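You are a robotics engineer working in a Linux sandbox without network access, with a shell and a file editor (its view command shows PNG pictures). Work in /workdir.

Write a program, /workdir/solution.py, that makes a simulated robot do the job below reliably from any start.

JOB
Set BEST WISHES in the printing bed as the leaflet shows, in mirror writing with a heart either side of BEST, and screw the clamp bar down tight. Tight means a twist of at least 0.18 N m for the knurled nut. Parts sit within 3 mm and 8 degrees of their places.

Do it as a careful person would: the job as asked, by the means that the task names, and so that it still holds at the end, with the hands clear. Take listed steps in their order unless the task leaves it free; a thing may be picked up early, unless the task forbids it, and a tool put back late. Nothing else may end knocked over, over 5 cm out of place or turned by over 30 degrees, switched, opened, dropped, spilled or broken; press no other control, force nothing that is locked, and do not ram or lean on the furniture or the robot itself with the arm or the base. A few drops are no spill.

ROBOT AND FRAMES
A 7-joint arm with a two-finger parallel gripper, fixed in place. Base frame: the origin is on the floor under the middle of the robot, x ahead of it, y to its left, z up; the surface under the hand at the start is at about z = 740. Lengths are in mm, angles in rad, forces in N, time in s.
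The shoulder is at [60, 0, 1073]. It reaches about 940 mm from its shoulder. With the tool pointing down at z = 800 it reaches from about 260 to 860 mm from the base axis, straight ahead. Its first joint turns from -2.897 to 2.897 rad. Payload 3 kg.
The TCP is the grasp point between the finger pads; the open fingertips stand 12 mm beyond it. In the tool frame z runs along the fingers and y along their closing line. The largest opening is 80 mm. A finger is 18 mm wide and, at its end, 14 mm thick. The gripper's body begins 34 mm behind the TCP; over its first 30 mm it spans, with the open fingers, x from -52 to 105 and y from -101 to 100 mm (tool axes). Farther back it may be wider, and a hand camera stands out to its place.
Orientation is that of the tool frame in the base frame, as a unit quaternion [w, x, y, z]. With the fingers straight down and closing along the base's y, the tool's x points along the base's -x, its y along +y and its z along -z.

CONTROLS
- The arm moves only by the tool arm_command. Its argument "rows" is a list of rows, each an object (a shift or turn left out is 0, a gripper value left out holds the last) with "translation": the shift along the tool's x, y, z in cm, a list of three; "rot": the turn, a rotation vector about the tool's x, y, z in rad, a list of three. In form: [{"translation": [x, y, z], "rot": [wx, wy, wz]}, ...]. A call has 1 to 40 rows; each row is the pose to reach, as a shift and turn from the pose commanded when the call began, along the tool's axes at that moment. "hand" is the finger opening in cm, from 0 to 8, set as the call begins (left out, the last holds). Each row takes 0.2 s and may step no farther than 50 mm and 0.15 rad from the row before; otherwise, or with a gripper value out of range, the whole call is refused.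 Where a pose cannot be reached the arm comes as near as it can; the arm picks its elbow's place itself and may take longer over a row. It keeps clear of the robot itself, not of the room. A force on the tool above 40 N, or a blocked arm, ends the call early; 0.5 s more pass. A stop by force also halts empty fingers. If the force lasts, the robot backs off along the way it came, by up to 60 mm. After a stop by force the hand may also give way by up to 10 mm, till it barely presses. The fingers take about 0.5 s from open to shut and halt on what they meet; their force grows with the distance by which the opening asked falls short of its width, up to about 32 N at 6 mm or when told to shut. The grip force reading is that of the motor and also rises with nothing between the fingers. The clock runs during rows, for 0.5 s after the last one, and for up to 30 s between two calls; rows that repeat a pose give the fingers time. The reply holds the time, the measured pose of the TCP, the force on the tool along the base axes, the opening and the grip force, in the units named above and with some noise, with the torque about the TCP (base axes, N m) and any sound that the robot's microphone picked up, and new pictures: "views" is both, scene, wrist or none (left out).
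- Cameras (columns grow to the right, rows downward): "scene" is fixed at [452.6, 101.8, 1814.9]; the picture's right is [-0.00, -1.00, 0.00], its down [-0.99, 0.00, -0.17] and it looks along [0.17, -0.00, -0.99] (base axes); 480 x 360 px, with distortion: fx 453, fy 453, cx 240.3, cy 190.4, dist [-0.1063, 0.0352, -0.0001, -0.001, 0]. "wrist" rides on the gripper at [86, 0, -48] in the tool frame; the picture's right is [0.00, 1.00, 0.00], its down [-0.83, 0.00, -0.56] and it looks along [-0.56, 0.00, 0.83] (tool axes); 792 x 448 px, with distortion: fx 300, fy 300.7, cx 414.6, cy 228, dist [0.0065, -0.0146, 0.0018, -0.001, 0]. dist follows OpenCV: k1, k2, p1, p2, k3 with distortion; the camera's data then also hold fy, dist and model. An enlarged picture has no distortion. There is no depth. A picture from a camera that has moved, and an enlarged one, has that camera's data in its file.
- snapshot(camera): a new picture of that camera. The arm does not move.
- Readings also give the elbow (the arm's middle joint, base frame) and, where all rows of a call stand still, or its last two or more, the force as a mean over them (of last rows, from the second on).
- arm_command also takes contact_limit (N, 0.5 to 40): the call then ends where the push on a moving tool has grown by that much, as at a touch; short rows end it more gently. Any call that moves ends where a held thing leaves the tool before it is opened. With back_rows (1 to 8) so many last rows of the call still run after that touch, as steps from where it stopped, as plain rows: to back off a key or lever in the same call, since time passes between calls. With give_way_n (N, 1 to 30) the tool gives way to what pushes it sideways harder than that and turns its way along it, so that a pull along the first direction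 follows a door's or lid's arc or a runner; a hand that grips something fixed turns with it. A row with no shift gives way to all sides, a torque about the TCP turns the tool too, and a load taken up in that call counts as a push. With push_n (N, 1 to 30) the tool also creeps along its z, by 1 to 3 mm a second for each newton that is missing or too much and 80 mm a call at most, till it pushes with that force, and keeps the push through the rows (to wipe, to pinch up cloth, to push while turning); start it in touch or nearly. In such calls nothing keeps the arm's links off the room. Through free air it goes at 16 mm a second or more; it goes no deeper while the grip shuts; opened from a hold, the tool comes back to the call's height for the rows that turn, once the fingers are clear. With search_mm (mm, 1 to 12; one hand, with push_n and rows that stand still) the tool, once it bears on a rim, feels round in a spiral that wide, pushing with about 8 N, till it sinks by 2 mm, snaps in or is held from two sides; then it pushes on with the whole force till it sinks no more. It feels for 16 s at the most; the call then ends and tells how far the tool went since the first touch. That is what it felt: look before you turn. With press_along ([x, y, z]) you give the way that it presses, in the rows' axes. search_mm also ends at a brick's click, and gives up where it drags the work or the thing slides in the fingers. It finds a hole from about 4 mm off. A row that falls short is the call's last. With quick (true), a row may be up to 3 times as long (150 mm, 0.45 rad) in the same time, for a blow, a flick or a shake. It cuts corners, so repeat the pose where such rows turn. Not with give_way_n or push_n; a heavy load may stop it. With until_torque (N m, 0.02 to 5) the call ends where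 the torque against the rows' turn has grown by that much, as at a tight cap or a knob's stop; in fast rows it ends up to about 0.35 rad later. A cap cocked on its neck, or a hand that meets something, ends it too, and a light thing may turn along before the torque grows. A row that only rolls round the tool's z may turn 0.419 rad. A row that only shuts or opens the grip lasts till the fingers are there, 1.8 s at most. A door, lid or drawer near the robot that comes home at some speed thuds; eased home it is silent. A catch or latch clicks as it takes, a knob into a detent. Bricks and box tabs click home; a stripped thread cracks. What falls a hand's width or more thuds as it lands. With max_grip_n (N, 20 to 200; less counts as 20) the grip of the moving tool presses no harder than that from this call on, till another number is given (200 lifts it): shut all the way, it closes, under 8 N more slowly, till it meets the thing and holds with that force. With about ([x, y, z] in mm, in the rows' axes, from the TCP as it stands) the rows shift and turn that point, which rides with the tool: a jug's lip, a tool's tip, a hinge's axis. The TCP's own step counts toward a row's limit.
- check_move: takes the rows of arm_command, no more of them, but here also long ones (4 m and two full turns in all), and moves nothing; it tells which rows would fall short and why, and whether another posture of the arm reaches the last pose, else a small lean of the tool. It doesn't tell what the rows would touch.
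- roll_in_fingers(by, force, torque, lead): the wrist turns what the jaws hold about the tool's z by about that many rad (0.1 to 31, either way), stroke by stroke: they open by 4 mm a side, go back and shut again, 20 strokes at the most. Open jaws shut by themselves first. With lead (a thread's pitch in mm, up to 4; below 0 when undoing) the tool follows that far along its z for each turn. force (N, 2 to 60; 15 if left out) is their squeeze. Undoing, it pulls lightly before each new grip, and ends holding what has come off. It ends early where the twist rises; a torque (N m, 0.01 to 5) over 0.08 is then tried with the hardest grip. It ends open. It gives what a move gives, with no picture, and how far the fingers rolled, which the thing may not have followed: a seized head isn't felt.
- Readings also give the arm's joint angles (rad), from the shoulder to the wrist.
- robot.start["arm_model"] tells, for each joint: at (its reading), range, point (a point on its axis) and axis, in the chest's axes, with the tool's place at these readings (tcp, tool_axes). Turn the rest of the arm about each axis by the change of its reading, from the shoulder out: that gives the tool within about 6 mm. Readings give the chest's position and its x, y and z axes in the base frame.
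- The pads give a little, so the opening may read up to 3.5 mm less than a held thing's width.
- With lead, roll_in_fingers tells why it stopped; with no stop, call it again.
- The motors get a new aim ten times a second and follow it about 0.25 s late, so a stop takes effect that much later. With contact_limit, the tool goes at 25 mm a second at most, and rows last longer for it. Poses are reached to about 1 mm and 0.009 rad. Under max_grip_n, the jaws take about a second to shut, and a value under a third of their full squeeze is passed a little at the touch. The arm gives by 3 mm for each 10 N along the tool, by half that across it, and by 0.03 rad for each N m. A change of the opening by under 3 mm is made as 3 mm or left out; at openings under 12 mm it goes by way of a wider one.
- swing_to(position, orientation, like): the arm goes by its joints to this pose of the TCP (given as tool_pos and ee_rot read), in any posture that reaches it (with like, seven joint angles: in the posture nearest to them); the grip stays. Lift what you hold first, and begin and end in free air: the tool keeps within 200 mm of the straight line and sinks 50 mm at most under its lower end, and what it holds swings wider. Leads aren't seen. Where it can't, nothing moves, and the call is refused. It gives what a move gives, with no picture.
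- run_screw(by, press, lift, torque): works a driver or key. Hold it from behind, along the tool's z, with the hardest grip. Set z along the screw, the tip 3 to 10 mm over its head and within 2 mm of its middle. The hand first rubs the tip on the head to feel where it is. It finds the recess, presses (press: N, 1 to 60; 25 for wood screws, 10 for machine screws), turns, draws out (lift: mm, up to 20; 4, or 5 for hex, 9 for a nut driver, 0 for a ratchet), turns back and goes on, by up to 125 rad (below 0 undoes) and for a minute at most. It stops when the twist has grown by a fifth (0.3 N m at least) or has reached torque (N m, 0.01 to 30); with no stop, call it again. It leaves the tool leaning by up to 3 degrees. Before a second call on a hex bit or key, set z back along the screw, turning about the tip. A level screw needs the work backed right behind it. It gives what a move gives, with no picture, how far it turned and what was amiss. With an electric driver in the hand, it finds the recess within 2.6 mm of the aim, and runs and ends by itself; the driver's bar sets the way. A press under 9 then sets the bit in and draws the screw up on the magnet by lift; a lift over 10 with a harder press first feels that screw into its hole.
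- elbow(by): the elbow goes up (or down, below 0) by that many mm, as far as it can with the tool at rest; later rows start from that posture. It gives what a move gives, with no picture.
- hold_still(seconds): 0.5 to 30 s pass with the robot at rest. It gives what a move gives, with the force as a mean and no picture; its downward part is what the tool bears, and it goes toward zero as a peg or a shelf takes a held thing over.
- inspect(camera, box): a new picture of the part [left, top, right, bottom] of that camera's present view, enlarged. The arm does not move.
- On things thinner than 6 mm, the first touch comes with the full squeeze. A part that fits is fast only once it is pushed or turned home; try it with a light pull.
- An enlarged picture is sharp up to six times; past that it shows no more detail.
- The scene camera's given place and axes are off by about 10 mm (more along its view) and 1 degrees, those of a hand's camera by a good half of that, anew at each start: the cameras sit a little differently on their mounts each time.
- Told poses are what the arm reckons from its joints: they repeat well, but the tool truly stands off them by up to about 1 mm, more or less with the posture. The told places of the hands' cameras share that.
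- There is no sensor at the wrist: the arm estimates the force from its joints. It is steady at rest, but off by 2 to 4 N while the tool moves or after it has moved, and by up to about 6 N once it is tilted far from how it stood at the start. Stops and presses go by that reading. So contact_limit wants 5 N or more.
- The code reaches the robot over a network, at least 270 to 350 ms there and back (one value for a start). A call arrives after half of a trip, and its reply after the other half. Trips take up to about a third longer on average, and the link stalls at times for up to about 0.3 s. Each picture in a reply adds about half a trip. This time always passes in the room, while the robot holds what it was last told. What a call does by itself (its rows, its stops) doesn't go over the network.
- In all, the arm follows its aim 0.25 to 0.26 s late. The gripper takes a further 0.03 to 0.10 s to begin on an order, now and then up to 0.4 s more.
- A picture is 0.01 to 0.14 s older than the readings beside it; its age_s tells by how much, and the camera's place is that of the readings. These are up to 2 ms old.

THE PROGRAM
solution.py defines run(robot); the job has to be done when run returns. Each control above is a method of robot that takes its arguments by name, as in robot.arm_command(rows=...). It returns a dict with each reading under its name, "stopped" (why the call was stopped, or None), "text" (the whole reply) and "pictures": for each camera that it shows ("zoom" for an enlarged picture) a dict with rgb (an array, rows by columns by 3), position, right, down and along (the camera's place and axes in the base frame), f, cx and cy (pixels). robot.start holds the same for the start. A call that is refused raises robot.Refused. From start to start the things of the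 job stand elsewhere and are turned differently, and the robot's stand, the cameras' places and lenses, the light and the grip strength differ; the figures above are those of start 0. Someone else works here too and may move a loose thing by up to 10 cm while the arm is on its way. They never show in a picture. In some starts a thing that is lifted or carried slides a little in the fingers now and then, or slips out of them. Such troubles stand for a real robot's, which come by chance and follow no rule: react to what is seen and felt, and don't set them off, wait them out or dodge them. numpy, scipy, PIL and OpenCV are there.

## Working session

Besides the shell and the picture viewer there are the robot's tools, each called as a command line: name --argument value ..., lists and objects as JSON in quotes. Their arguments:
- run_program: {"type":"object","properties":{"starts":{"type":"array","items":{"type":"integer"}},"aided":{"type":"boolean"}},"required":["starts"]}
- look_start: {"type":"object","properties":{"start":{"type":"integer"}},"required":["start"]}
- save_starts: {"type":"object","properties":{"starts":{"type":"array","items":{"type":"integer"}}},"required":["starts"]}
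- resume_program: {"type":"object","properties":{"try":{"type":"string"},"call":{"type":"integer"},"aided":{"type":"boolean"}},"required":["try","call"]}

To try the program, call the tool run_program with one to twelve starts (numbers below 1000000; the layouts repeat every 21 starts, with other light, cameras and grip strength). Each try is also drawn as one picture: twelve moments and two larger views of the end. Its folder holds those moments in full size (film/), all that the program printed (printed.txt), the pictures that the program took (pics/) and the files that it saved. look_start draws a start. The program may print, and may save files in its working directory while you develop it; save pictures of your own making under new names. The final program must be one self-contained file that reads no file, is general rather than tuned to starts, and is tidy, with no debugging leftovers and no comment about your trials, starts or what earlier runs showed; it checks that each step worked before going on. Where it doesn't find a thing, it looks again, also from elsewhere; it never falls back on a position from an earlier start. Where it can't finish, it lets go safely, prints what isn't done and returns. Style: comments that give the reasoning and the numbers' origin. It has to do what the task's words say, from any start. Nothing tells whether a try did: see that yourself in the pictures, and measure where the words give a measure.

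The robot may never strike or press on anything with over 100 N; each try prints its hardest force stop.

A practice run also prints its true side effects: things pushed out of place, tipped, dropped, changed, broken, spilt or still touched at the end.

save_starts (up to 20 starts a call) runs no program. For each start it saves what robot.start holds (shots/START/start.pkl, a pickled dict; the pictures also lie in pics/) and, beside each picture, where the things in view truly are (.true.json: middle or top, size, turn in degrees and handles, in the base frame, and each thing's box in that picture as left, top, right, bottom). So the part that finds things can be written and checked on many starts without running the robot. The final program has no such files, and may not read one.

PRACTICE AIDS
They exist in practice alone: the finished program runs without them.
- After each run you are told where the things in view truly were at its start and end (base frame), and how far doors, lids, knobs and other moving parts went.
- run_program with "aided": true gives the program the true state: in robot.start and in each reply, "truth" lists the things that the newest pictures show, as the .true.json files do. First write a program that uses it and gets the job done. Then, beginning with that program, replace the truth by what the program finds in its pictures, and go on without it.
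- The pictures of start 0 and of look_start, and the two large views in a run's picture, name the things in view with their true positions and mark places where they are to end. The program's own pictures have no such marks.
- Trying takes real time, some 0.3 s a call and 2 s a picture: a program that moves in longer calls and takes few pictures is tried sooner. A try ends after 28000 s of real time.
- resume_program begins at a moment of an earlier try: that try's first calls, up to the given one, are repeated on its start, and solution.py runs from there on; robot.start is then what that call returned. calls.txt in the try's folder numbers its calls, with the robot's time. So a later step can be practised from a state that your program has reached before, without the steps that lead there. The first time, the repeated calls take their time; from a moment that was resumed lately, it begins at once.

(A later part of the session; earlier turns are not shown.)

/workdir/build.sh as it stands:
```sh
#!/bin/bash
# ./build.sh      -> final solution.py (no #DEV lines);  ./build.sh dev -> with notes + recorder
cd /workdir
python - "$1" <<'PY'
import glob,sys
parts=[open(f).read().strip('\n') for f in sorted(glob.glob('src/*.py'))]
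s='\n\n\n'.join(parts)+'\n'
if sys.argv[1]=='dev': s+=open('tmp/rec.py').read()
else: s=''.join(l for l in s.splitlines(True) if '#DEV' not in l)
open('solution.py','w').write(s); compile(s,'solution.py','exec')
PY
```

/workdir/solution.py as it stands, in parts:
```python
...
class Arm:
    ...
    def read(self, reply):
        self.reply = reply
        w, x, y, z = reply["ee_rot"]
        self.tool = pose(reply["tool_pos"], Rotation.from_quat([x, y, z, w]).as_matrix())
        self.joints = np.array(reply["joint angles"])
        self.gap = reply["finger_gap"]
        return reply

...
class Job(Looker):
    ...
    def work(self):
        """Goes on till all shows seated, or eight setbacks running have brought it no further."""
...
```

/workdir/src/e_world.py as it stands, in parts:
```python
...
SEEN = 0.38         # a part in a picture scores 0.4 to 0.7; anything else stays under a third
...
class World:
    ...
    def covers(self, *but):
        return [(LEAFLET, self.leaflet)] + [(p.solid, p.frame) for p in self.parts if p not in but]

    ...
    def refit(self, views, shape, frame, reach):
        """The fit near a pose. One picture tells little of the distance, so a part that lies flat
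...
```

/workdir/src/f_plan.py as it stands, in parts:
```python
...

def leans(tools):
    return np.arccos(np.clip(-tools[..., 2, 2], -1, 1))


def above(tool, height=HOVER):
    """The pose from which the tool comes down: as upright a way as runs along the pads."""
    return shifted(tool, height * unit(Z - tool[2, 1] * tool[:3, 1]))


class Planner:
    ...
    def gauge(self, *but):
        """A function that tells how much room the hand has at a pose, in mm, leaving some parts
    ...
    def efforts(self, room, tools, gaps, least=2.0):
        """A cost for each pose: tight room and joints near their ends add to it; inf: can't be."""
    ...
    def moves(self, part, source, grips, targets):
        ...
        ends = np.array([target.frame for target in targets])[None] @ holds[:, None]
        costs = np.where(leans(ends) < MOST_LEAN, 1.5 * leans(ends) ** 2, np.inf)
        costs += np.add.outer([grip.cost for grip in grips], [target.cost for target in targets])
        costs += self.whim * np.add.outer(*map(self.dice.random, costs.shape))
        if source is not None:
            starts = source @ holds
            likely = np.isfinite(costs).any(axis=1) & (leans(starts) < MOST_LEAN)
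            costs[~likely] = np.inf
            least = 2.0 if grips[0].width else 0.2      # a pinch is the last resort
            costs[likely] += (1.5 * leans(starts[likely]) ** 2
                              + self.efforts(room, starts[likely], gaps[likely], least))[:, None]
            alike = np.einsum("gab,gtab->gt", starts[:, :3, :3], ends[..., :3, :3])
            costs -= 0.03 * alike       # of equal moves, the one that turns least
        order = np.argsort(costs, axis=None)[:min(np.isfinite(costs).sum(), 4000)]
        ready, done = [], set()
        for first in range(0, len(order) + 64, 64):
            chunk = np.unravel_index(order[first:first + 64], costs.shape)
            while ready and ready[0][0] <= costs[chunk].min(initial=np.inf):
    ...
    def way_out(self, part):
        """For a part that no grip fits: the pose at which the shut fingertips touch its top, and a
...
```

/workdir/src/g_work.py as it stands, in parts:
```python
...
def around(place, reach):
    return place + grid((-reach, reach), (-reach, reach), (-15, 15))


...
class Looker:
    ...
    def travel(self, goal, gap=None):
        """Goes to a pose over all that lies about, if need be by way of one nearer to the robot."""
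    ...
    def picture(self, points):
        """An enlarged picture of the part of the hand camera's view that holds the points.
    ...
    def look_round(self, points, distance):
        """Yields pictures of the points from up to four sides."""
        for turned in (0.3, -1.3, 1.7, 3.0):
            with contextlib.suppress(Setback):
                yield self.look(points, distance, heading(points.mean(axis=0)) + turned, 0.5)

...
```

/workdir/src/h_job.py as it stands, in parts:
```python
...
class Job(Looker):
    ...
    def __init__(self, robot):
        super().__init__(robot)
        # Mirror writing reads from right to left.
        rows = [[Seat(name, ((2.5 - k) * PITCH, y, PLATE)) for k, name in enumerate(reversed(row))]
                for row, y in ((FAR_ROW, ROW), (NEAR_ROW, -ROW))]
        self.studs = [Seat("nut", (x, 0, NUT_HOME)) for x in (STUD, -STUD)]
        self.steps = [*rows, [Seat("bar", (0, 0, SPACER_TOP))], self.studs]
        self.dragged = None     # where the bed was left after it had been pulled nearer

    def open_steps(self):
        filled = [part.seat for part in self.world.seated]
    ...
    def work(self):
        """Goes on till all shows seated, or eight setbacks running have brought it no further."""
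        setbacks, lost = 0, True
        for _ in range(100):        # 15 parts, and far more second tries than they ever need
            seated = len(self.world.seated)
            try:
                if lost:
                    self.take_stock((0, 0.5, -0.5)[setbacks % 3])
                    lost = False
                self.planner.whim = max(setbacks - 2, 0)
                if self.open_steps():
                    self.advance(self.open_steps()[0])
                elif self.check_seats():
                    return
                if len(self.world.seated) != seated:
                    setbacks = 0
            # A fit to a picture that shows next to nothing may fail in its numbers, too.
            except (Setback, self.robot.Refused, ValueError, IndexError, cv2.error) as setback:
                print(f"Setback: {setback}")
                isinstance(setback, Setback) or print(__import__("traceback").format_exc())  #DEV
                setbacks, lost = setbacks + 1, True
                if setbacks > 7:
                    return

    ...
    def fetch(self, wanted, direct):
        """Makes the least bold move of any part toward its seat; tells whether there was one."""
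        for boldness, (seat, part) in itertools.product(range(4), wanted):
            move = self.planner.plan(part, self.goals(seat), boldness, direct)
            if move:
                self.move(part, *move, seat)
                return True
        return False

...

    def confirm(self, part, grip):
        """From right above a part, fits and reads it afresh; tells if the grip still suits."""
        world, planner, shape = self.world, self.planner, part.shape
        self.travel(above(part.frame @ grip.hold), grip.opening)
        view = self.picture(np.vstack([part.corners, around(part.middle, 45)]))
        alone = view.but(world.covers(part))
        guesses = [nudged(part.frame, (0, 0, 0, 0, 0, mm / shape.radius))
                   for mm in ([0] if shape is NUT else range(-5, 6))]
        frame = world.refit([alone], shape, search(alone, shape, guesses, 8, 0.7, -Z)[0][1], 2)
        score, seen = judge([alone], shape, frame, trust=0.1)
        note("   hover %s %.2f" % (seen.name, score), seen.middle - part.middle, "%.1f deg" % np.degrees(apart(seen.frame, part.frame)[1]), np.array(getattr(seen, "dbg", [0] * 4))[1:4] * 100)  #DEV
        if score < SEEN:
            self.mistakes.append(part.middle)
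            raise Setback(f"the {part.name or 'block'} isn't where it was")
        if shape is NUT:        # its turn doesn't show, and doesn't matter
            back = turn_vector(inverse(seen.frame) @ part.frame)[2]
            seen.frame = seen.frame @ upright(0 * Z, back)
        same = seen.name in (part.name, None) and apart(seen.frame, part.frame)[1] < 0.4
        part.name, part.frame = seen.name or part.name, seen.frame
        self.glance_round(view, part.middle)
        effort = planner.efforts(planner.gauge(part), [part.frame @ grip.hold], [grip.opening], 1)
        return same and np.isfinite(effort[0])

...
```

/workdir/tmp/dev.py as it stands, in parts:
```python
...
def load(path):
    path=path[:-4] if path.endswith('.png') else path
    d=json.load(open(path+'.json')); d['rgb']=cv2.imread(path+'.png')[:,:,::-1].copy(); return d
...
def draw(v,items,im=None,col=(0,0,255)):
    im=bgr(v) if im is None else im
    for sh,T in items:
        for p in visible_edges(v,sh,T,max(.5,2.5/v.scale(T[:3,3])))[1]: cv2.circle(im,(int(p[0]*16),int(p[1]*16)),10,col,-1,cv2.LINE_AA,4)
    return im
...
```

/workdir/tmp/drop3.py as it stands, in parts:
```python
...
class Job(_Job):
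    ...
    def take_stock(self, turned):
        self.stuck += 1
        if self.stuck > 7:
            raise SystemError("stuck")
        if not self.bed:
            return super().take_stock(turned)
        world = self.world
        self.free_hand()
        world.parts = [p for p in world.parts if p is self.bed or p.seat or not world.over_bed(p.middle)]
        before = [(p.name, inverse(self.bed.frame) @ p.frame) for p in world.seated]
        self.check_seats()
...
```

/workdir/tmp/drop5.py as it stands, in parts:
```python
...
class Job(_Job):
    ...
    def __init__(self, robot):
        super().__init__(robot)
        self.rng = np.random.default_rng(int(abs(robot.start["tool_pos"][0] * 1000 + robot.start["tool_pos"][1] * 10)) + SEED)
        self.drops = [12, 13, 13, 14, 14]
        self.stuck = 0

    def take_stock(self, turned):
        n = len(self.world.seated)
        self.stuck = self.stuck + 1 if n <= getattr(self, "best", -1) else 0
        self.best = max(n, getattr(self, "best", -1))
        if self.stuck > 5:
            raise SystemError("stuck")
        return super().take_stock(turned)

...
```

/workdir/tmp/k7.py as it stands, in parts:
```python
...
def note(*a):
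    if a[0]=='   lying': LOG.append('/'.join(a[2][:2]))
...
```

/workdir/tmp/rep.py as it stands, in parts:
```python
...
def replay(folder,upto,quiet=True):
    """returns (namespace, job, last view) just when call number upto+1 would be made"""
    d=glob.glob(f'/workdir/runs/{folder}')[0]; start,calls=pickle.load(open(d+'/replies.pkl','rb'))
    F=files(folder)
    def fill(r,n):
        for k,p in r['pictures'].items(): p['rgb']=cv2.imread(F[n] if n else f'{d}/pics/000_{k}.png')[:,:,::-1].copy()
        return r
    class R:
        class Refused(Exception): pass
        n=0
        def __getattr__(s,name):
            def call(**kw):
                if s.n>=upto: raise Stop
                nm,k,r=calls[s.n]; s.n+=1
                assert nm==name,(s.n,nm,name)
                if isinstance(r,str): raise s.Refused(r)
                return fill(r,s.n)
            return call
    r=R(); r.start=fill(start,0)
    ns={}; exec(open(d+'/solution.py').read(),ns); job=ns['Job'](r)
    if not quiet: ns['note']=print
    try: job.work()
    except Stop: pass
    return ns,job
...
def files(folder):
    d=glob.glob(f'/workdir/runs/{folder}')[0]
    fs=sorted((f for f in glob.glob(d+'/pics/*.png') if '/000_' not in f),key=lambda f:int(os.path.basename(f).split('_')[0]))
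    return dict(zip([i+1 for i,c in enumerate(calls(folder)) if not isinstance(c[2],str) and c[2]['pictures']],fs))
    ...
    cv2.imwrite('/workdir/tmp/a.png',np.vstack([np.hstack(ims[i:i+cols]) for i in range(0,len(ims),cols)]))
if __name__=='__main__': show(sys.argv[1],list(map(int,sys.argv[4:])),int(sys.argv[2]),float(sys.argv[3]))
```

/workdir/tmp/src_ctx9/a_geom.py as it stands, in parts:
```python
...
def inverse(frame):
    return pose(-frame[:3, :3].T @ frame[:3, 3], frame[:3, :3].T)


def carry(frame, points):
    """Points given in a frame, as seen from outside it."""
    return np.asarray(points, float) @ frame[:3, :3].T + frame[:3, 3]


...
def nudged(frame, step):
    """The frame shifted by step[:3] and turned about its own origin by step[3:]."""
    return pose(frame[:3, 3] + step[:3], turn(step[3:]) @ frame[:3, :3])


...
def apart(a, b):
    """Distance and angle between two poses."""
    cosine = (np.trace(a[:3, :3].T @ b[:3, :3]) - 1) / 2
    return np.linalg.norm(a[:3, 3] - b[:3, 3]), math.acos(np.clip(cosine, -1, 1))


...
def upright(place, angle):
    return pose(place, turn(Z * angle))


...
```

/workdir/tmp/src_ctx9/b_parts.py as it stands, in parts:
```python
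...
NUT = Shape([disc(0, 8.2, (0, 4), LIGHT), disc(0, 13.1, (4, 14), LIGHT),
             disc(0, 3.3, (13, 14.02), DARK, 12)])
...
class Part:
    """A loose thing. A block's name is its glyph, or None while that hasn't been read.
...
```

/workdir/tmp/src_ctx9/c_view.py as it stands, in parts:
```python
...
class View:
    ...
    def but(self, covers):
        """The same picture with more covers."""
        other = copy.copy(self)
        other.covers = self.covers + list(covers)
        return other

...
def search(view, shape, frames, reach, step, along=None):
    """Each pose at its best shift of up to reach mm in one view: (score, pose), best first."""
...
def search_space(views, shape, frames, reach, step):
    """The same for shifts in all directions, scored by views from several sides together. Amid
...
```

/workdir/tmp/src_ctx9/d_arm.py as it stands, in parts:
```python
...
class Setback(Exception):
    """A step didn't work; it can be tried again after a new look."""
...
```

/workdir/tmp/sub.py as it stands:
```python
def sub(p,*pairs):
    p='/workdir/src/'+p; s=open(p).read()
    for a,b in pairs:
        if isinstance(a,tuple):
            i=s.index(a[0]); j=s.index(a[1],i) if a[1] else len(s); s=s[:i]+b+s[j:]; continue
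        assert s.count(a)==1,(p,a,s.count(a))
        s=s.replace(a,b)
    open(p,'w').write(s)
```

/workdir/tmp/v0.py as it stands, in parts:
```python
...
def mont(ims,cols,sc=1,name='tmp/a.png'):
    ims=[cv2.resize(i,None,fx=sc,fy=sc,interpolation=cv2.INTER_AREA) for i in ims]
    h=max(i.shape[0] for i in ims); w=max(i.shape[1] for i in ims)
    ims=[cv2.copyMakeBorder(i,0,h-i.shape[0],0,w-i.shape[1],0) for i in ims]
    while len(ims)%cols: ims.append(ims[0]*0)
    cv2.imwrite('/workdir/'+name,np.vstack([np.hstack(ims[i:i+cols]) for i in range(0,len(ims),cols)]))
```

```bash
cd /workdir/tmp && cat > e1.py <<'EOF'
from sub import sub
sub('h_job.py',
("""        self.dragged = None     # where the bed was left after it had been pulled nearer
""","""        self.dragged = None     # where the bed was left after it had been pulled nearer
        self.setbacks = 0       # since the last step forward
"""),
("        setbacks, lost = 0, True\n","        lost = True\n"),
("[setbacks % 3])","[self.setbacks % 3])"),
("max(setbacks - 2, 0)","max(self.setbacks - 2, 0)"),
("                    setbacks = 0\n","                    self.setbacks = 0\n"),
("""                setbacks, lost = setbacks + 1, True
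                if setbacks > 7:""","""                self.setbacks, lost = self.setbacks + 1, True
                if self.setbacks > 7:"""),
('''tells whether there was one."""
        for boldness, (seat, part) in itertools.product(range(4), wanted):''','''tells whether there was one.
        A pinch may fail over and over, so it takes turns with raking."""
        steps = 3 if self.setbacks in (2, 4, 6) else 4
        for boldness, (seat, part) in itertools.product(range(steps), wanted):'''),
("""        effort = planner.efforts(planner.gauge(part), [part.frame @ grip.hold], [grip.opening], 1)
        return same and np.isfinite(effort[0])""","""        tool, least = part.frame @ grip.hold, elbow_room(grip) - 1      # two fits differ by 1 mm
        effort = planner.efforts(planner.gauge(part), [tool], [grip.opening], least)
        return same and np.isfinite(effort[0])"""))
sub('f_plan.py',("""            least = 2.0 if grips[0].width else 0.2      # a pinch is the last resort
""","""            least = least_room(grips[0])
"""),("""def leans(tools):""",'''def least_room(grip):
    """The mm that the open fingers need beside other things. A pinch is the last resort."""
    return 2.0 if grip.width else 0.2


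def leans(tools):'''))
sub('h_job.py',("elbow_room","least_room"))
EOF
python e1.py; cd ..; grep -B3 -A12 "wNone" runs/037_start2540/log.txt | cut -c1-170; cd tmp; python snap.py 039_start2627 582 >/dev/null; cat > b2.py <<'EOF'
from dev import *
import snap
job=snap.load('039_start2627_582',globals()); w,pl=job.world,job.planner
nut=Part('nut',upright((750.1,23.3,756.5),0)); w.parts.append(nut)
print(carry(inverse(job.bed.frame),nut.middle))
m=pl.way_out(nut); print(m and (carry(inverse(job.bed.frame),m[0][:3,3]), m[1]@job.bed.frame[:3,:3]))
EOF
python b2.py
```

```text
   lowered miss [0.2 0.3 0. ] short 0.2 [-1.1, 0.6, 4.7]
   bed 0.71 [ 0.1 -0.3 -0. ] -0.0 deg 
   home S 0.65 [ 0.3  0.6 -0.2] [1.8 9.  0.8] 
move None [ 843.7 -123.6  747.7] wNone/39 [-14.   -0.3  13.2] lean 19>19 stop t=541
   hover None 0.39 [-0.  -0.1  0.3] 1.5 deg [0. 0. 0.]
   clasp 30.5 [ 0.1 -0.3  0.4]
move None [ 616.8 -227.6  756. ] w18/27 [-11.1   0.   30. ] lean 38>36 stop t=576
   hover None 0.77 [-0.9  0.  -0. ] 1.1 deg [0. 0. 0.]
   clasp 16.9 [-0.1  0.   0.2]
   load 0.72 [-0.   0.1  0.1] 0.1 | 0.73 [-0.2  0.1  0.2] 0.2 | 16.9 
move None [ 616.8 -227.6  763. ] w18/27 [ 0.   0.  28.5] lean 0>0 seat t=603
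   hover H 0.66 [ 0.4 -5.5 -0. ] 0.3 deg [1.2 3.8 0.2]
move H [ 617.1 -233.1  763. ] w18/27 [ 0.   0.  28.5] lean 0>0 seat t=605
   hover H 0.70 [ 0.1 -0.   0. ] 0.2 deg [1.  3.7 0.2]
   clasp 17.4 [ 0.3 -0.1 -0.2]
   load 0.62 [-0.   0.2 -0. ] 0.6 | 0.65 [ 0.1  0.2 -1.2] -1.9 | 17.4 
[77.23 34.24 15.42]
(array([80.05, 37.09, 34.43]), array([24.62, 24.88, -0.02]))
```

```bash
cd /workdir/tmp && cat > m3.py <<'EOF'
from rep import *
def hooked(folder,upto,patch):
    d=f'/workdir/runs/{folder}'; src=open(d+'/solution.py').read()
    start,calls=pickle.load(open(d+'/replies.pkl','rb')); F=files(folder)
    def fill(r,n):
        r=dict(r); r['pictures']={k:dict(p,rgb=cv2.imread(F[n] if n else f'{d}/pics/000_{k}.png')[:,:,::-1].copy()) for k,p in r['pictures'].items()}
        return r
    class R:
        class Refused(Exception): pass
        n=0
        def __getattr__(s,name):
            def call(**kw):
                if s.n>=min(upto,len(calls)): raise Stop
                nm,k,x=calls[s.n]; s.n+=1; assert nm==name
                return fill(x,s.n)
            return call
    r=R(); r.start=fill(start,0)
    ns={}; exec(src,ns); job=ns['Job'](r); patch(ns,job,r)
    try: job.work()
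    except Stop: pass
    return ns,job
if __name__=='__main__':
    REC=[]
    def patch(ns,job,r):
        j=ns['judge']
        def judge(views,shape,frame,trust=0):
            out=j(views,shape,frame,trust)
            if trust==0.1 and abs(frame[0,3]-840)<30 and abs(frame[1,3]+123)<30: REC.append((views[0],shape,frame,out[0])); print(r.n,out[0]); raise Stop
            return out
        ns['judge']=judge
    ns,job=hooked('037_start2540',500,patch)
    import dev
    v,s,f,sc=REC[0]
    dev.mont([dev.bgr(v),dev.draw(v,[(s,f)])],2,.9)
EOF
python m3.py
```

```text
252 0.38562688898759684
```

View /workdir/tmp/a.png

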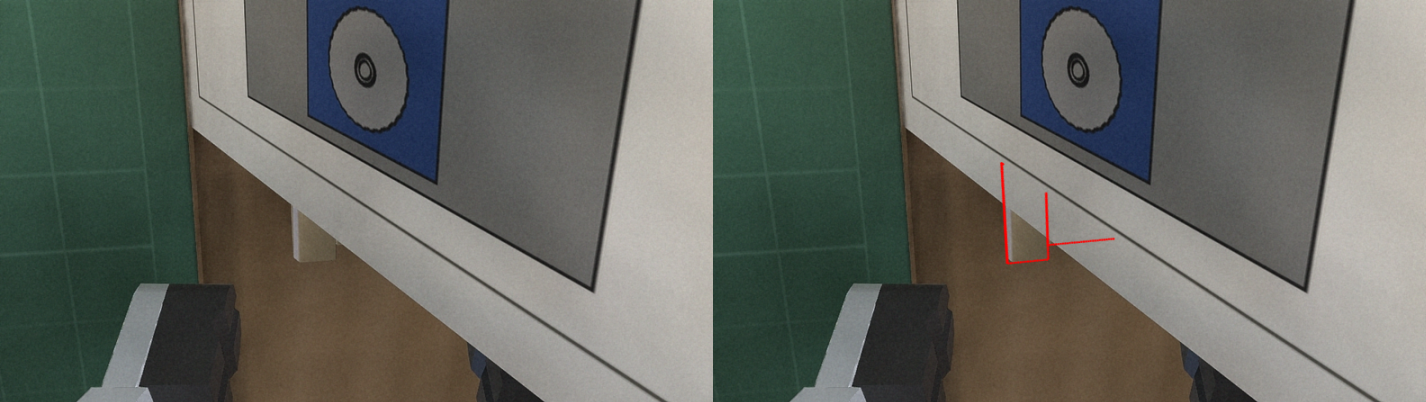

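```bash
cd /workdir && grep -h "   hover" runs/03[3-9]*/log.txt | awk '{printf "%.1f\n", int($3*10+10)/10-1}' | sort -n | uniq -c | tr '\n' ';'; echo; cd tmp; cat > e1.py <<'EOF'
from sub import sub
sub('h_job.py',
(("    def confirm(self, part, grip):","        if shape is NUT:        # its turn"),'''    def confirm(self, part, grip):
        """Hovers over a part, and fits and reads it afresh; tells if the grip still suits."""
        world, planner, shape = self.world, self.planner, part.shape
        hover, points = above(part.frame @ grip.hold), [*part.corners, *around(part.middle, 45)]
        guesses = [nudged(part.frame, (0, 0, 0, 0, 0, mm / shape.radius))
                   for mm in ([0] if shape is NUT else range(-5, 6))]
        self.travel(hover, grip.opening)
        view = self.picture(points)
        views = [view.but(world.covers(part))]
        frame = search(views[0], shape, guesses, 8, 0.7, -Z)[0][1]
        score, seen = judge(views, shape, world.refit(views, shape, frame, 2), trust=0.1)
        if score < 0.5:         # from so near, a part scores more unless something hides it
            note("   doubtful %.2f" % score)  #DEV
            views = [other.but(world.covers(part)) for other in self.look_round(points, 215)]
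            frame = search_space(views, shape, guesses, 8, 1)[0][1]
            score, seen = judge(views, shape, world.refit(views, shape, frame, 2), trust=0.1)
            self.travel(hover, grip.opening)
        note("   hover %s %.2f" % (seen.name, score), seen.middle - part.middle, "%.1f deg" % np.degrees(apart(seen.frame, part.frame)[1]), np.array(getattr(seen, "dbg", [0] * 4))[1:4] * 100)  #DEV
        if score < SEEN:
            self.mistakes.append(part.middle)
            raise Setback(f"the {part.name or 'block'} isn't where it was")
'''))
EOF
cat sub.py
```

```text
      1 -0.6;      2 -0.3;      5 -0.2;     11 -0.1;      5 0.0;      2 0.1;      2 0.2;      7 0.3;     12 0.4;     56 0.5;    405 0.6;    402 0.7;     28 0.8;
def sub(p,*pairs):
    p='/workdir/src/'+p; s=open(p).read()
    for a,b in pairs:
        if isinstance(a,tuple):
            i=s.index(a[0]); j=s.index(a[1],i) if a[1] else len(s); s=s[:i]+b+s[j:]; continue
        assert s.count(a)==1,(p,a,s.count(a))
        s=s.replace(a,b)
    open(p,'w').write(s)
```

```bash
cd /workdir/tmp && python - <<'EOF'
s=open('e1.py').read()
s=s.replace("""        hover, points = above(part.frame @ grip.hold), [*part.corners, *around(part.middle, 45)]
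""","""        hover = above(part.frame @ grip.hold)
        points = np.vstack([part.corners, around(part.middle, 45)])
""")
exec(s)
EOF
cd ..; python - <<'EOF'
s=open('tmp/drop5.py').read()
s=s.replace("[12, 13, 13, 14, 14]","[n for n in range(12) if self.rng.random() < (0.1 if n < 3 else 0.3)] + [13, 13, 14, 14]")
s=s.replace("self.stuck > 5","self.stuck > 7")
open('tmp/drop6.py','w').write(s)
EOF
./build.sh && awk 'length>100' solution.py; ./build.sh dev && cat tmp/drop6.py >> solution.py
```

```text
(no output)
```

run_program --starts '[2540,2666,2647,2648,2655]' --aided true

```text
start 2540: the program ran to its end; ended at 3874 s after 1620 calls; force stops 0; side effects: none; picture: runs/040_start2540/film.png
truly, at the start (base frame, mm): printing bed middle [690.0, 90.0, 763.0], turned 71.0 degrees; heart block middle [650.0, -67.0, 764.0], turned 147.0 degrees; letter b block middle [613.0, 475.0, 764.0], turned -23.0 degrees; letter e block middle [632.0, 327.0, 764.0], turned -6.0 degrees; letter s block middle [523.0, 33.0, 764.0], turned -124.0 degrees; letter t block middle [617.0, -175.0, 764.0], turned 161.0 degrees; heart block middle [738.0, 254.0, 764.0], turned 159.0 degrees; letter w block middle [544.0, -237.0, 764.0], turned 61.0 degrees; letter i block middle [706.0, 422.0, 764.0], turned 137.0 degrees; letter s block middle [750.0, -86.0, 764.0], turned -91.0 degrees; letter h block middle [845.0, -124.0, 748.0], turned 101.0 degrees; letter e block middle [771.0, 313.0, 764.0], turned -38.0 degrees; letter s block middle [532.0, 404.0, 764.0], turned -21.0 degrees; clamp bar middle [498.0, 149.0, 756.0], turned -135.0 degrees; knurled nut middle [727.0, 463.0, 755.0], turned 1.0 degrees; knurled nut middle [747.0, -254.0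, 755.0], turned -55.0 degrees
truly, at the end (base frame, mm): printing bed middle [690.0, 90.0, 763.0], turned 71.0 degrees; heart block middle [705.0, 33.0, 772.0], turned -109.0 degrees; letter b block middle [712.0, 52.0, 772.0], turned -109.0 degrees; letter e block middle [718.0, 70.0, 772.0], turned -110.0 degrees; letter s block middle [725.0, 89.0, 772.0], turned -109.0 degrees; letter t block middle [730.0, 107.0, 772.0], turned -109.0 degrees; heart block middle [737.0, 125.0, 772.0], turned -109.0 degrees; letter w block middle [644.0, 55.0, 772.0], turned -109.0 degrees; letter i block middle [650.0, 73.0, 772.0], turned 71.0 degrees; letter s block middle [676.0, 147.0, 772.0], turned -109.0 degrees; letter h block middle [663.0, 111.0, 772.0], turned 71.0 degrees; letter e block middle [670.0, 129.0, 772.0], turned -109.0 degrees; letter s block middle [656.0, 92.0, 772.0], turned -109.0 degrees; clamp bar middle [691.0, 90.0, 775.0], turned -109.0 degrees; knurled nut middle [697.0, 110.0, 790.0], turned 28.0 degrees; knurled nut middle [661.0, 6.0, 777.0], turned 132.0 degrees
Setback: test drop of T
Setback: test drop of I
Setback: test drop of S
Setback: the block on the bed can't be gripped
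Setback: the block on the bed can't be gripped
Setback: the block on the bed can't be gripped
Setback: the block on the bed can't be gripped
Setback: the block on the bed can't be gripped
Setback: test drop of nut
Setback: test drop of nut
Setback: no nut can be found
Setback: no nut can be found
Setback: no nut can be found
Setback: no nut can be found
Setback: no nut can be found
Setback: no nut can be found
Setback: no nut can be found
Setback: no nut can be found
Not done: nut
cpu 2260 calls 1620

start 2666: the program ran to its end; ended at 2868 s after 1238 calls; force stops 0; side effects: none; picture: runs/040_start2666/film.png
truly, at the start (base frame, mm): printing bed middle [690.0, 90.0, 763.0], turned 71.0 degrees; heart block middle [650.0, -67.0, 764.0], turned 147.0 degrees; letter b block middle [613.0, 475.0, 764.0], turned -23.0 degrees; letter e block middle [632.0, 327.0, 764.0], turned -6.0 degrees; letter s block middle [523.0, 33.0, 764.0], turned -124.0 degrees; letter t block middle [617.0, -175.0, 764.0], turned 161.0 degrees; heart block middle [738.0, 254.0, 764.0], turned 159.0 degrees; letter w block middle [544.0, -237.0, 764.0], turned 61.0 degrees; letter i block middle [706.0, 422.0, 764.0], turned 137.0 degrees; letter s block middle [750.0, -86.0, 764.0], turned -91.0 degrees; letter h block middle [845.0, -124.0, 748.0], turned 101.0 degrees; letter e block middle [771.0, 313.0, 764.0], turned -38.0 degrees; letter s block middle [532.0, 404.0, 764.0], turned -21.0 degrees; clamp bar middle [498.0, 149.0, 756.0], turned -135.0 degrees; knurled nut middle [727.0, 463.0, 755.0], turned 1.0 degrees; knurled nut middle [747.0, -254.0, 755.0], turned -55.0 degrees
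truly, at the end (base frame, mm): printing bed middle [689.0, 89.0, 763.0], turned 71.0 degrees; heart block middle [704.0, 33.0, 772.0], turned -109.0 degrees; letter b block middle [710.0, 51.0, 772.0], turned -109.0 degrees; letter e block middle [717.0, 69.0, 772.0], turned -109.0 degrees; letter s block middle [724.0, 88.0, 772.0], turned -109.0 degrees; letter t block middle [729.0, 106.0, 772.0], turned -109.0 degrees; heart block middle [736.0, 125.0, 772.0], turned -109.0 degrees; letter w block middle [643.0, 54.0, 772.0], turned -109.0 degrees; letter i block middle [650.0, 72.0, 772.0], turned 71.0 degrees; letter s block middle [655.0, 91.0, 772.0], turned -109.0 degrees; letter h block middle [662.0, 109.0, 772.0], turned 71.0 degrees; letter e block middle [669.0, 127.0, 772.0], turned -109.0 degrees; letter s block middle [675.0, 146.0, 772.0], turned -109.0 degrees; clamp bar middle [690.0, 89.0, 774.0], turned -109.0 degrees; knurled nut middle [660.0, 5.0, 777.0], turned -123.0 degrees; knurled nut middle [719.0, 173.0, 778.0], turned 51.0 degrees
Setback: test drop of T
Setback: test drop of heart
Setback: test drop of W
Setback: test drop of S
Setback: test drop of nut
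Setback: test drop of nut
Setback: test drop of nut
Setback: test drop of nut
The type is set and the clamp bar is screwed down.
cpu 277 calls 1238

start 2647: the program ran to its end; ended at 2184 s after 1010 calls; force stops 0; side effects: none; picture: runs/040_start2647/film.png
truly, at the start (base frame, mm): printing bed middle [701.0, 47.0, 763.0], turned -89.0 degrees; heart block middle [690.0, -132.0, 764.0], turned -121.0 degrees; letter b block middle [644.0, 309.0, 764.0], turned -90.0 degrees; letter e block middle [725.0, 282.0, 764.0], turned 70.0 degrees; letter s block middle [511.0, -166.0, 764.0], turned 72.0 degrees; letter t block middle [765.0, -252.0, 764.0], turned -171.0 degrees; heart block middle [666.0, 236.0, 764.0], turned -171.0 degrees; letter w block middle [568.0, -232.0, 764.0], turned 136.0 degrees; letter i block middle [625.0, 416.0, 764.0], turned 159.0 degrees; letter s block middle [744.0, -107.0, 764.0], turned 23.0 degrees; letter h block middle [664.0, -202.0, 764.0], turned 24.0 degrees; letter e block middle [785.0, 187.0, 764.0], turned -164.0 degrees; letter s block middle [585.0, 125.0, 764.0], turned -47.0 degrees; clamp bar middle [498.0, 209.0, 756.0], turned 85.0 degrees; knurled nut middle [677.0, 405.0, 755.0], turned -148.0 degrees; knurled nut middle [808.0, -190.0, 755.0], turned -63.0 degrees
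truly, at the end (base frame, mm): printing bed middle [701.0, 47.0, 763.0], turned -89.0 degrees; heart block middle [733.0, 96.0, 772.0], turned -89.0 degrees; letter b block middle [733.0, 18.0, 772.0], turned -89.0 degrees; letter e block middle [734.0, 38.0, 772.0], turned -89.0 degrees; letter s block middle [734.0, 58.0, 772.0], turned -89.0 degrees; letter t block middle [733.0, 77.0, 772.0], turned -89.0 degrees; heart block middle [733.0, -1.0, 772.0], turned -89.0 degrees; letter i block middle [668.0, 17.0, 772.0], turned 91.0 degrees; letter s block middle [668.0, 96.0, 772.0], turned -89.0 degrees; letter h block middle [668.0, 56.0, 772.0], turned 91.0 degrees; letter e block middle [668.0, 76.0, 772.0], turned -90.0 degrees; letter s block middle [668.0, 37.0, 772.0], turned -89.0 degrees; clamp bar middle [702.0, 48.0, 774.0], turned 91.0 degrees; knurled nut middle [666.0, 122.0, 763.0], turned 70.0 degrees; green project board middle [664.0, 59.0, 744.0], turned -91.0 degrees; letter n block middle [784.0, 307.0, 764.0], turned -97.0 degrees
Setback: test drop of T
Setback: the heart has left the fingers
Setback: test drop of W
Setback: no W can be found
Setback: no W can be found
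Setback: no W can be found
Setback: no W can be found
Setback: test drop of nut
Setback: test drop of nut
Setback: the nut on the bed can't be gripped
Setback: the nut on the bed can't be gripped
Setback: the nut on the bed can't be gripped
Setback: the fingers met something on their way down
Setback: the nut on the bed can't be gripped
Setback: the fingers met something on their way down
Not done: nut, nut
cpu 287 calls 1010

start 2648: the program ran to its end; ended at 2262 s after 1011 calls; force stops 1, the hardest at 40 N; side effects: none; picture: runs/040_start2648/film.png
truly, at the start (base frame, mm): printing bed middle [715.0, 100.0, 763.0], turned -90.0 degrees; heart block middle [622.0, -38.0, 764.0], turned -25.0 degrees; letter b block middle [760.0, 388.0, 764.0], turned 75.0 degrees; letter e block middle [749.0, 235.0, 764.0], turned 109.0 degrees; letter s block middle [603.0, 51.0, 764.0], turned -106.0 degrees; letter t block middle [622.0, -284.0, 764.0], turned -117.0 degrees; heart block middle [610.0, 262.0, 764.0], turned -41.0 degrees; letter w block middle [570.0, -192.0, 764.0], turned -68.0 degrees; letter i block middle [669.0, 397.0, 764.0], turned 144.0 degrees; letter s block middle [796.0, -52.0, 764.0], turned 139.0 degrees; letter h block middle [681.0, -292.0, 764.0], turned 140.0 degrees; letter e block middle [733.0, 308.0, 764.0], turned -6.0 degrees; letter s block middle [590.0, 331.0, 764.0], turned 22.0 degrees; clamp bar middle [486.0, 53.0, 756.0], turned 50.0 degrees; knurled nut middle [770.0, 450.0, 755.0], turned -108.0 degrees; knurled nut middle [616.0, -217.0, 755.0], turned 24.0 degrees
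truly, at the end (base frame, mm): printing bed middle [715.0, 99.0, 763.0], turned -90.0 degrees; heart block middle [747.0, 51.0, 772.0], turned -90.0 degrees; letter b block middle [748.0, 71.0, 772.0], turned -90.0 degrees; letter e block middle [683.0, 128.0, 772.0], turned -90.0 degrees; letter s block middle [748.0, 109.0, 772.0], turned -90.0 degrees; letter t block middle [748.0, 128.0, 772.0], turned -90.0 degrees; heart block middle [748.0, 148.0, 772.0], turned -90.0 degrees; letter w block middle [683.0, 51.0, 772.0], turned -90.0 degrees; letter i block middle [683.0, 71.0, 772.0], turned -90.0 degrees; letter s block middle [683.0, 148.0, 772.0], turned -90.0 degrees; letter h block middle [682.0, 110.0, 772.0], turned 90.0 degrees; letter e block middle [748.0, 90.0, 772.0], turned -90.0 degrees; letter s block middle [683.0, 90.0, 772.0], turned -90.0 degrees; clamp bar middle [716.0, 99.0, 774.0], turned 90.0 degrees; knurled nut middle [715.0, 188.0, 778.0], turned 123.0 degrees; knurled nut middle [715.0, 10.0, 777.0], turned -90.0 degrees
Setback: test drop of heart
Setback: test drop of I
Setback: test drop of S
Setback: test drop of nut
Setback: test drop of nut
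Setback: test drop of nut
Setback: test drop of nut
The type is set and the clamp bar is screwed down.
cpu 151 calls 1011

start 2655: the program ran to its end; ended at 3498 s after 1539 calls; force stops 0; side effects: none; picture: runs/040_start2655/film.png
truly, at the start (base frame, mm): printing bed middle [704.0, 198.0, 763.0], turned -89.0 degrees; heart block middle [707.0, 47.0, 764.0], turned -159.0 degrees; letter b block middle [670.0, 462.0, 764.0], turned 131.0 degrees; letter e block middle [746.0, 354.0, 764.0], turned 39.0 degrees; letter s block middle [598.0, -117.0, 764.0], turned 40.0 degrees; letter t block middle [800.0, -154.0, 764.0], turned 14.0 degrees; heart block middle [786.0, 164.0, 764.0], turned 22.0 degrees; letter w block middle [504.0, 304.0, 764.0], turned 167.0 degrees; letter i block middle [614.0, 595.0, 764.0], turned -39.0 degrees; letter s block middle [793.0, 73.0, 764.0], turned -154.0 degrees; letter h block middle [692.0, -216.0, 764.0], turned 21.0 degrees; letter e block middle [624.0, 407.0, 764.0], turned -1.0 degrees; letter s block middle [521.0, 401.0, 764.0], turned -28.0 degrees; clamp bar middle [528.0, 199.0, 756.0], turned -15.0 degrees; knurled nut middle [779.0, 491.0, 755.0], turned -20.0 degrees; knurled nut middle [683.0, -172.0, 755.0], turned 73.0 degrees
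truly, at the end (base frame, mm): printing bed middle [704.0, 198.0, 763.0], turned -89.0 degrees; heart block middle [735.0, 247.0, 772.0], turned -89.0 degrees; letter b block middle [737.0, 170.0, 772.0], turned -89.0 degrees; letter e block middle [671.0, 226.0, 772.0], turned -89.0 degrees; letter s block middle [737.0, 208.0, 772.0], turned -89.0 degrees; letter t block middle [736.0, 228.0, 772.0], turned -89.0 degrees; heart block middle [737.0, 151.0, 772.0], turned -89.0 degrees; letter w block middle [673.0, 149.0, 772.0], turned -89.0 degrees; letter i block middle [673.0, 168.0, 772.0], turned -89.0 degrees; letter s block middle [671.0, 246.0, 772.0], turned -89.0 degrees; letter h block middle [671.0, 207.0, 772.0], turned 91.0 degrees; letter e block middle [737.0, 189.0, 772.0], turned -89.0 degrees; letter s block middle [672.0, 188.0, 772.0], turned -89.0 degrees; clamp bar middle [704.0, 198.0, 774.0], turned -89.0 degrees; knurled nut middle [702.0, 287.0, 778.0], turned 63.0 degrees; knurled nut middle [706.0, 109.0, 777.0], turned -112.0 degrees
Setback: test drop of T
Setback: test drop of heart
Setback: test drop of H
Setback: the block on the bed can't be gripped
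Setback: the block on the bed can't be gripped
Setback: test drop of H
Setback: test drop of nut
Setback: test drop of nut
Setback: test drop of nut
Setback: the nut has left the fingers
Setback: test drop of nut
Setback: the nut has left the fingers
Setback: the nut isn't where it was
Setback: the nut has left the fingers
Setback: the nut has left the fingers
The type is set and the clamp bar is screwed down.
cpu 973 calls 1539
```

```bash
cd /workdir && ./build.sh; f() { grep -v "stud\|elbow\|  bed 0\|twist" | cut -c1-170; }; echo == 2647; tac runs/040_start2647/log.txt | sed '/DROP nut/q' | tac | f | grep -v found | head -50; echo == 2540; tac runs/040_start2540/log.txt | sed '/DROP nut/q' | tac | f | head -24; grep -h -A1 doubtful runs/040*/log.txt | cut -c1-100
```

```text
== 2647
DROP nut 13 [-37.2   1.   -0. ]
## call 739 Setback: test drop of nut
   lying [690.4 105.  784. ] ['0.53', '0.27x', '0.26x', '0.23x']
    -> nut [685.4  96.8 784. ] [-1. -0. -0.]
rake nut [685.4  96.8 784. ] [ 0. 35.  0.]
   stop stopped in row 7: the force on the tool changed by as much as was asked; th [-0.6, 0.3, 1.9]
## call 785 Setback: the nut on the bed can't be gripped
   lying [690.4 113.2 776. ] ['0.57', '0.45', '0.25x', '0.22']
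    -> nut [685.9 108.7 784.8] [-1. -0. -0.]
rake nut [685.9 108.7 784.8] [-13.4  32.3   0. ]
   stop stopped in row 7: the force on the tool changed by as much as was asked; th [-0.8, -0.1, 1.6]
## call 829 Setback: the nut on the bed can't be gripped
   lying [662.4 129.  764. ] ['0.71', '0.71', '0.70', '0.70']
    -> nut [666.9 123.1 766.8] [-0.5  0.2  0.8]
rake nut [666.9 123.1 766.8] [-24.7  24.7   0. ]
   stop stopped in row 7: the force on the tool changed by as much as was asked; th [0.7, -0.1, 1.6]
## call 875 Setback: the nut on the bed can't be gripped
   lying [662.5 128.8 764. ] ['0.71', '0.71', '0.70', '0.70']
    -> nut [666.2 123.4 766.2] [-0.4 -0.2  0.9]
move nut [666.2 123.4 766.2] wNone/35 [-1.5 -6.  12.3] lean 7>7 stop t=1958
   hover nut 0.75 [-0.4 -0.8  0.7] 0.5 deg [0 0 0]
   stop stopped in row 2: the force on the tool changed by as much as was asked; th [-0.4, -0.5, 1.7]
## call 919 Setback: the fingers met something on their way down
   lying [662.4 128.9 764. ] ['0.68', '0.68', '0.68', '0.68']
    -> nut [666.3 123.2 766.5] [-0.4 -0.2  0.9]
rake nut [666.3 123.2 766.5] [-24.7  24.7   0. ]
## call 964 Setback: the nut on the bed can't be gripped
   lying [662.4 128.7 764. ] ['0.69', '0.69', '0.69', '0.68']
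    -> nut [666.3 123.  764.6] [-0.1  0.   1. ]
move nut [666.3 123.  764.6] wNone/34 [-2.3 -2.2 17.8] lean 7>7 stop t=2158
   hover nut 0.51 [-0.6 -0.9  0.3] 1.3 deg [0 0 0]
   stop stopped in row 3: the force on the tool changed by as much as was asked; th [1.2, -1.2, 1.8]
## call 1008 Setback: the fingers met something on their way down
## call 1010 Not done: nut, nut
## call 1010 cpu 287 calls 1010
== 2540
DROP nut 13 [-29.    9.1   0. ]
## call 1173 Setback: test drop of nut
  examine [223.4 412.9 763. ] 0 []
  examine [220.6 379.3 763. ] 0 []
  examine [222.2 211.4 763. ] 0 []
   lying [700.5 113.4 759.9] ['0.34x', '0.23', '0.23x', '0.21']
   lying [673.7  47.1 759.9] ['0.71x', '0.63x', '0.60x', '0.59x']
   lying [706.9 144.8 759.9] ['0.41x', '0.35x', '0.33x', '0.25x']
found bed(690,90) R(610,-85) O(680,-145) nut(747,-253) N(745,356) strangers []
move nut [ 747.2 -252.8  755. ] w26.2/35 [ 0.   0.  14.5] lean 0>0 seat t=2876
   hover nut 0.80 [ 0.6 -1.6  0.1] 3.9 deg [0 0 0]
   clasp 24.6 [-0.2 -0.1  0.7]
   load 0.79 [ 0.1  0.2 -0.5] -0.3 | 0.80 [ 0.1  0.2 -0.6] -0.4 | 24.6 
   stop stopped in row 5: the force on the tool changed by as much as was asked; th [-0.5, 1.5, -0.9]
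   lowered miss [0.3 0.1 0. ] short 0.2 [-0.5, 1.5, -0.9]
   home nut 0.83 [ 0.3 -0.   0.3] [0 0 0] 
## call 1312 Setback: no nut can be found
   home T 0.12 [ 0.3 -0.1 -0. ] [17.3 23.   8.6] NOT HOME
  examine [220.6 377.  763. ] 0 []
  examine [222.1 176.2 763. ] 0 []
   lying [699.  110.6 760. ] ['0.27', '0.24x', '0.23x', '0.11x']
   lying [675.8  43.  760. ] ['0.69x', '0.37', '0.37x', '0.37']
   lying [651.7  21.9 760. ] ['0.80x', '0.80x', '0.80x', '0.80x']
found bed(690,91) R(609,-87) O(682,-146) N(746,355) strangers []
   doubtful -0.18
   hover I 0.70 [-5.5  4.9 -1.4] 11.3 deg [0.7 3.5 0. ]
--
   doubtful 0.34
   hover None 0.57 [-0.1 -0.1 -0. ] 0.1 deg [0.5 0.6 0. ]
--
   doubtful 0.27
   hover nut 0.34 [1.7 1.1 3.1] 13.3 deg [0 0 0]
--
   doubtful 0.30
   hover None 0.52 [-0.1  0.1 -0.1] 0.2 deg [0.5 0.6 0. ]
--
   doubtful 0.44
   hover nut 0.42 [ 0.5 -0.9 -0.1] 0.8 deg [0 0 0]
```

```bash
cd /workdir && grep -h -E "^rake|    -> |^move|DROP" runs/038*/log.txt runs/040*/log.txt | grep -B1 -A1 "^rake [^b]" | cut -c1-90 | grep -v "^move"; echo; sed -n '/DROP W/,/move W/p' runs/040_start2647/log.txt | grep -E "lying|->|##|NOT" | cut -c1-120 | tail -32
```

```text
    -> None [708.1 149.2 769.9] [ 0.8  0.6 -0. ]
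rake None [708.1 149.2 769.9] [ 0. 35.  0.]
    -> I [709.8 147.3 769.7] [ 0.9  0.5 -0.1]
--
    -> None [678.1  67.8 769.5] [ 0.9 -0.   0.5]
rake None [678.1  67.8 769.5] [13.4 32.3  0. ]
    -> None [ 843.7 -123.6  747.9] [-1. -0. -0.]
    -> None [678.   67.3 768.8] [ 0.9 -0.   0.5]
rake None [678.   67.3 768.8] [13.4 32.3  0. ]
    -> None [ 843.8 -123.5  748. ] [-1. -0. -0.]
    -> None [678.7  68.2 769.5] [ 0.9 -0.   0.5]
rake None [678.7  68.2 769.5] [13.4 32.3  0. ]
    -> None [ 843.7 -123.7  748. ] [-1.  0.  0.]
    -> None [679.5  68.5 769.1] [ 0.9 -0.   0.5]
rake None [679.5  68.5 769.1] [13.4 32.3  0. ]
    -> None [ 843.8 -123.6  747.9] [-1. -0. -0.]
    -> None [679.9  68.9 768.9] [ 0.9 -0.   0.4]
rake None [679.9  68.9 768.9] [13.4 32.3  0. ]
    -> None [ 843.7 -123.6  747.9] [-1.  0. -0.]
--
    -> nut [685.4  96.8 784. ] [-1. -0. -0.]
rake nut [685.4  96.8 784. ] [ 0. 35.  0.]
    -> nut [685.9 108.7 784.8] [-1. -0. -0.]
rake nut [685.9 108.7 784.8] [-13.4  32.3   0. ]
    -> nut [666.9 123.1 766.8] [-0.5  0.2  0.8]
rake nut [666.9 123.1 766.8] [-24.7  24.7   0. ]
    -> nut [666.2 123.4 766.2] [-0.4 -0.2  0.9]
--
    -> nut [666.3 123.2 766.5] [-0.4 -0.2  0.9]
rake nut [666.3 123.2 766.5] [-24.7  24.7   0. ]
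    -> nut [666.3 123.  764.6] [-0.1  0.   1. ]
--
    -> None [670.6 215.2 773.2] [1. 0. 0.]
rake None [670.6 215.2 773.2] [ 0. 35.  0.]
    -> None [671.9 212.1 773.3] [-1. -0.  0.]
rake None [671.9 212.1 773.3] [ 0. 35.  0.]
    -> H [669.4 217.8 773.3] [ 0.9 -0.2  0.2]

## call 269 Setback: test drop of W
   elbow -0.66 -> -0.66 4 None
   lying [730.4 121.2 780. ] ['0.64x', '0.39x', '0.35x', '0.28x']
   lying [670.9  25.7 784. ] ['0.32x', '0.27', '0.26x', '0.24']
   lying [670.6  81.2 784. ] ['0.35x', '0.29x', '0.27', '0.25']
## call 386 Setback: no W can be found
   elbow -0.73 -> -0.73 6 None
   elbow -0.62 -> -0.62 6 None
   lying [726.3 121.3 780. ] ['0.66x', '0.32x', '0.29x', '0.26x']
   lying [754.2 133.3 760. ] ['0.41x', '0.35x', '0.35x', '0.24x']
   lying [730.1 153.1 760. ] ['0.50x', '0.33x', '0.28x', '0.27x']
## call 430 Setback: no W can be found
   elbow -0.71 -> -0.71 1 None
   lying [726.3 121.4 780. ] ['0.69x', '0.32x', '0.27x', '0.25x']
   lying [754.3 133.4 760. ] ['0.37x', '0.34x', '0.23', '0.18']
   lying [730.2 153.1 760. ] ['0.42x', '0.34x', '0.26x', '0.25x']
## call 472 Setback: no W can be found
   elbow -0.71 -> -0.71 2 None
   lying [726.4 121.4 776. ] ['0.67x', '0.31x', '0.25x', '0.25x']
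   lying [750.4 141.3 760. ] ['0.34x', '0.29x', '0.27x', '0.22x']
   lying [702.5 101.4 804. ] ['0.23', '0.19x', '0.19x', '0.17']
## call 514 Setback: no W can be found
   lying [726.5 121.1 780. ] ['0.50', '0.34x', '0.28x', '0.25x']
    -> W [729.8 119.5 771.6] [-0.  0.  1.]
```

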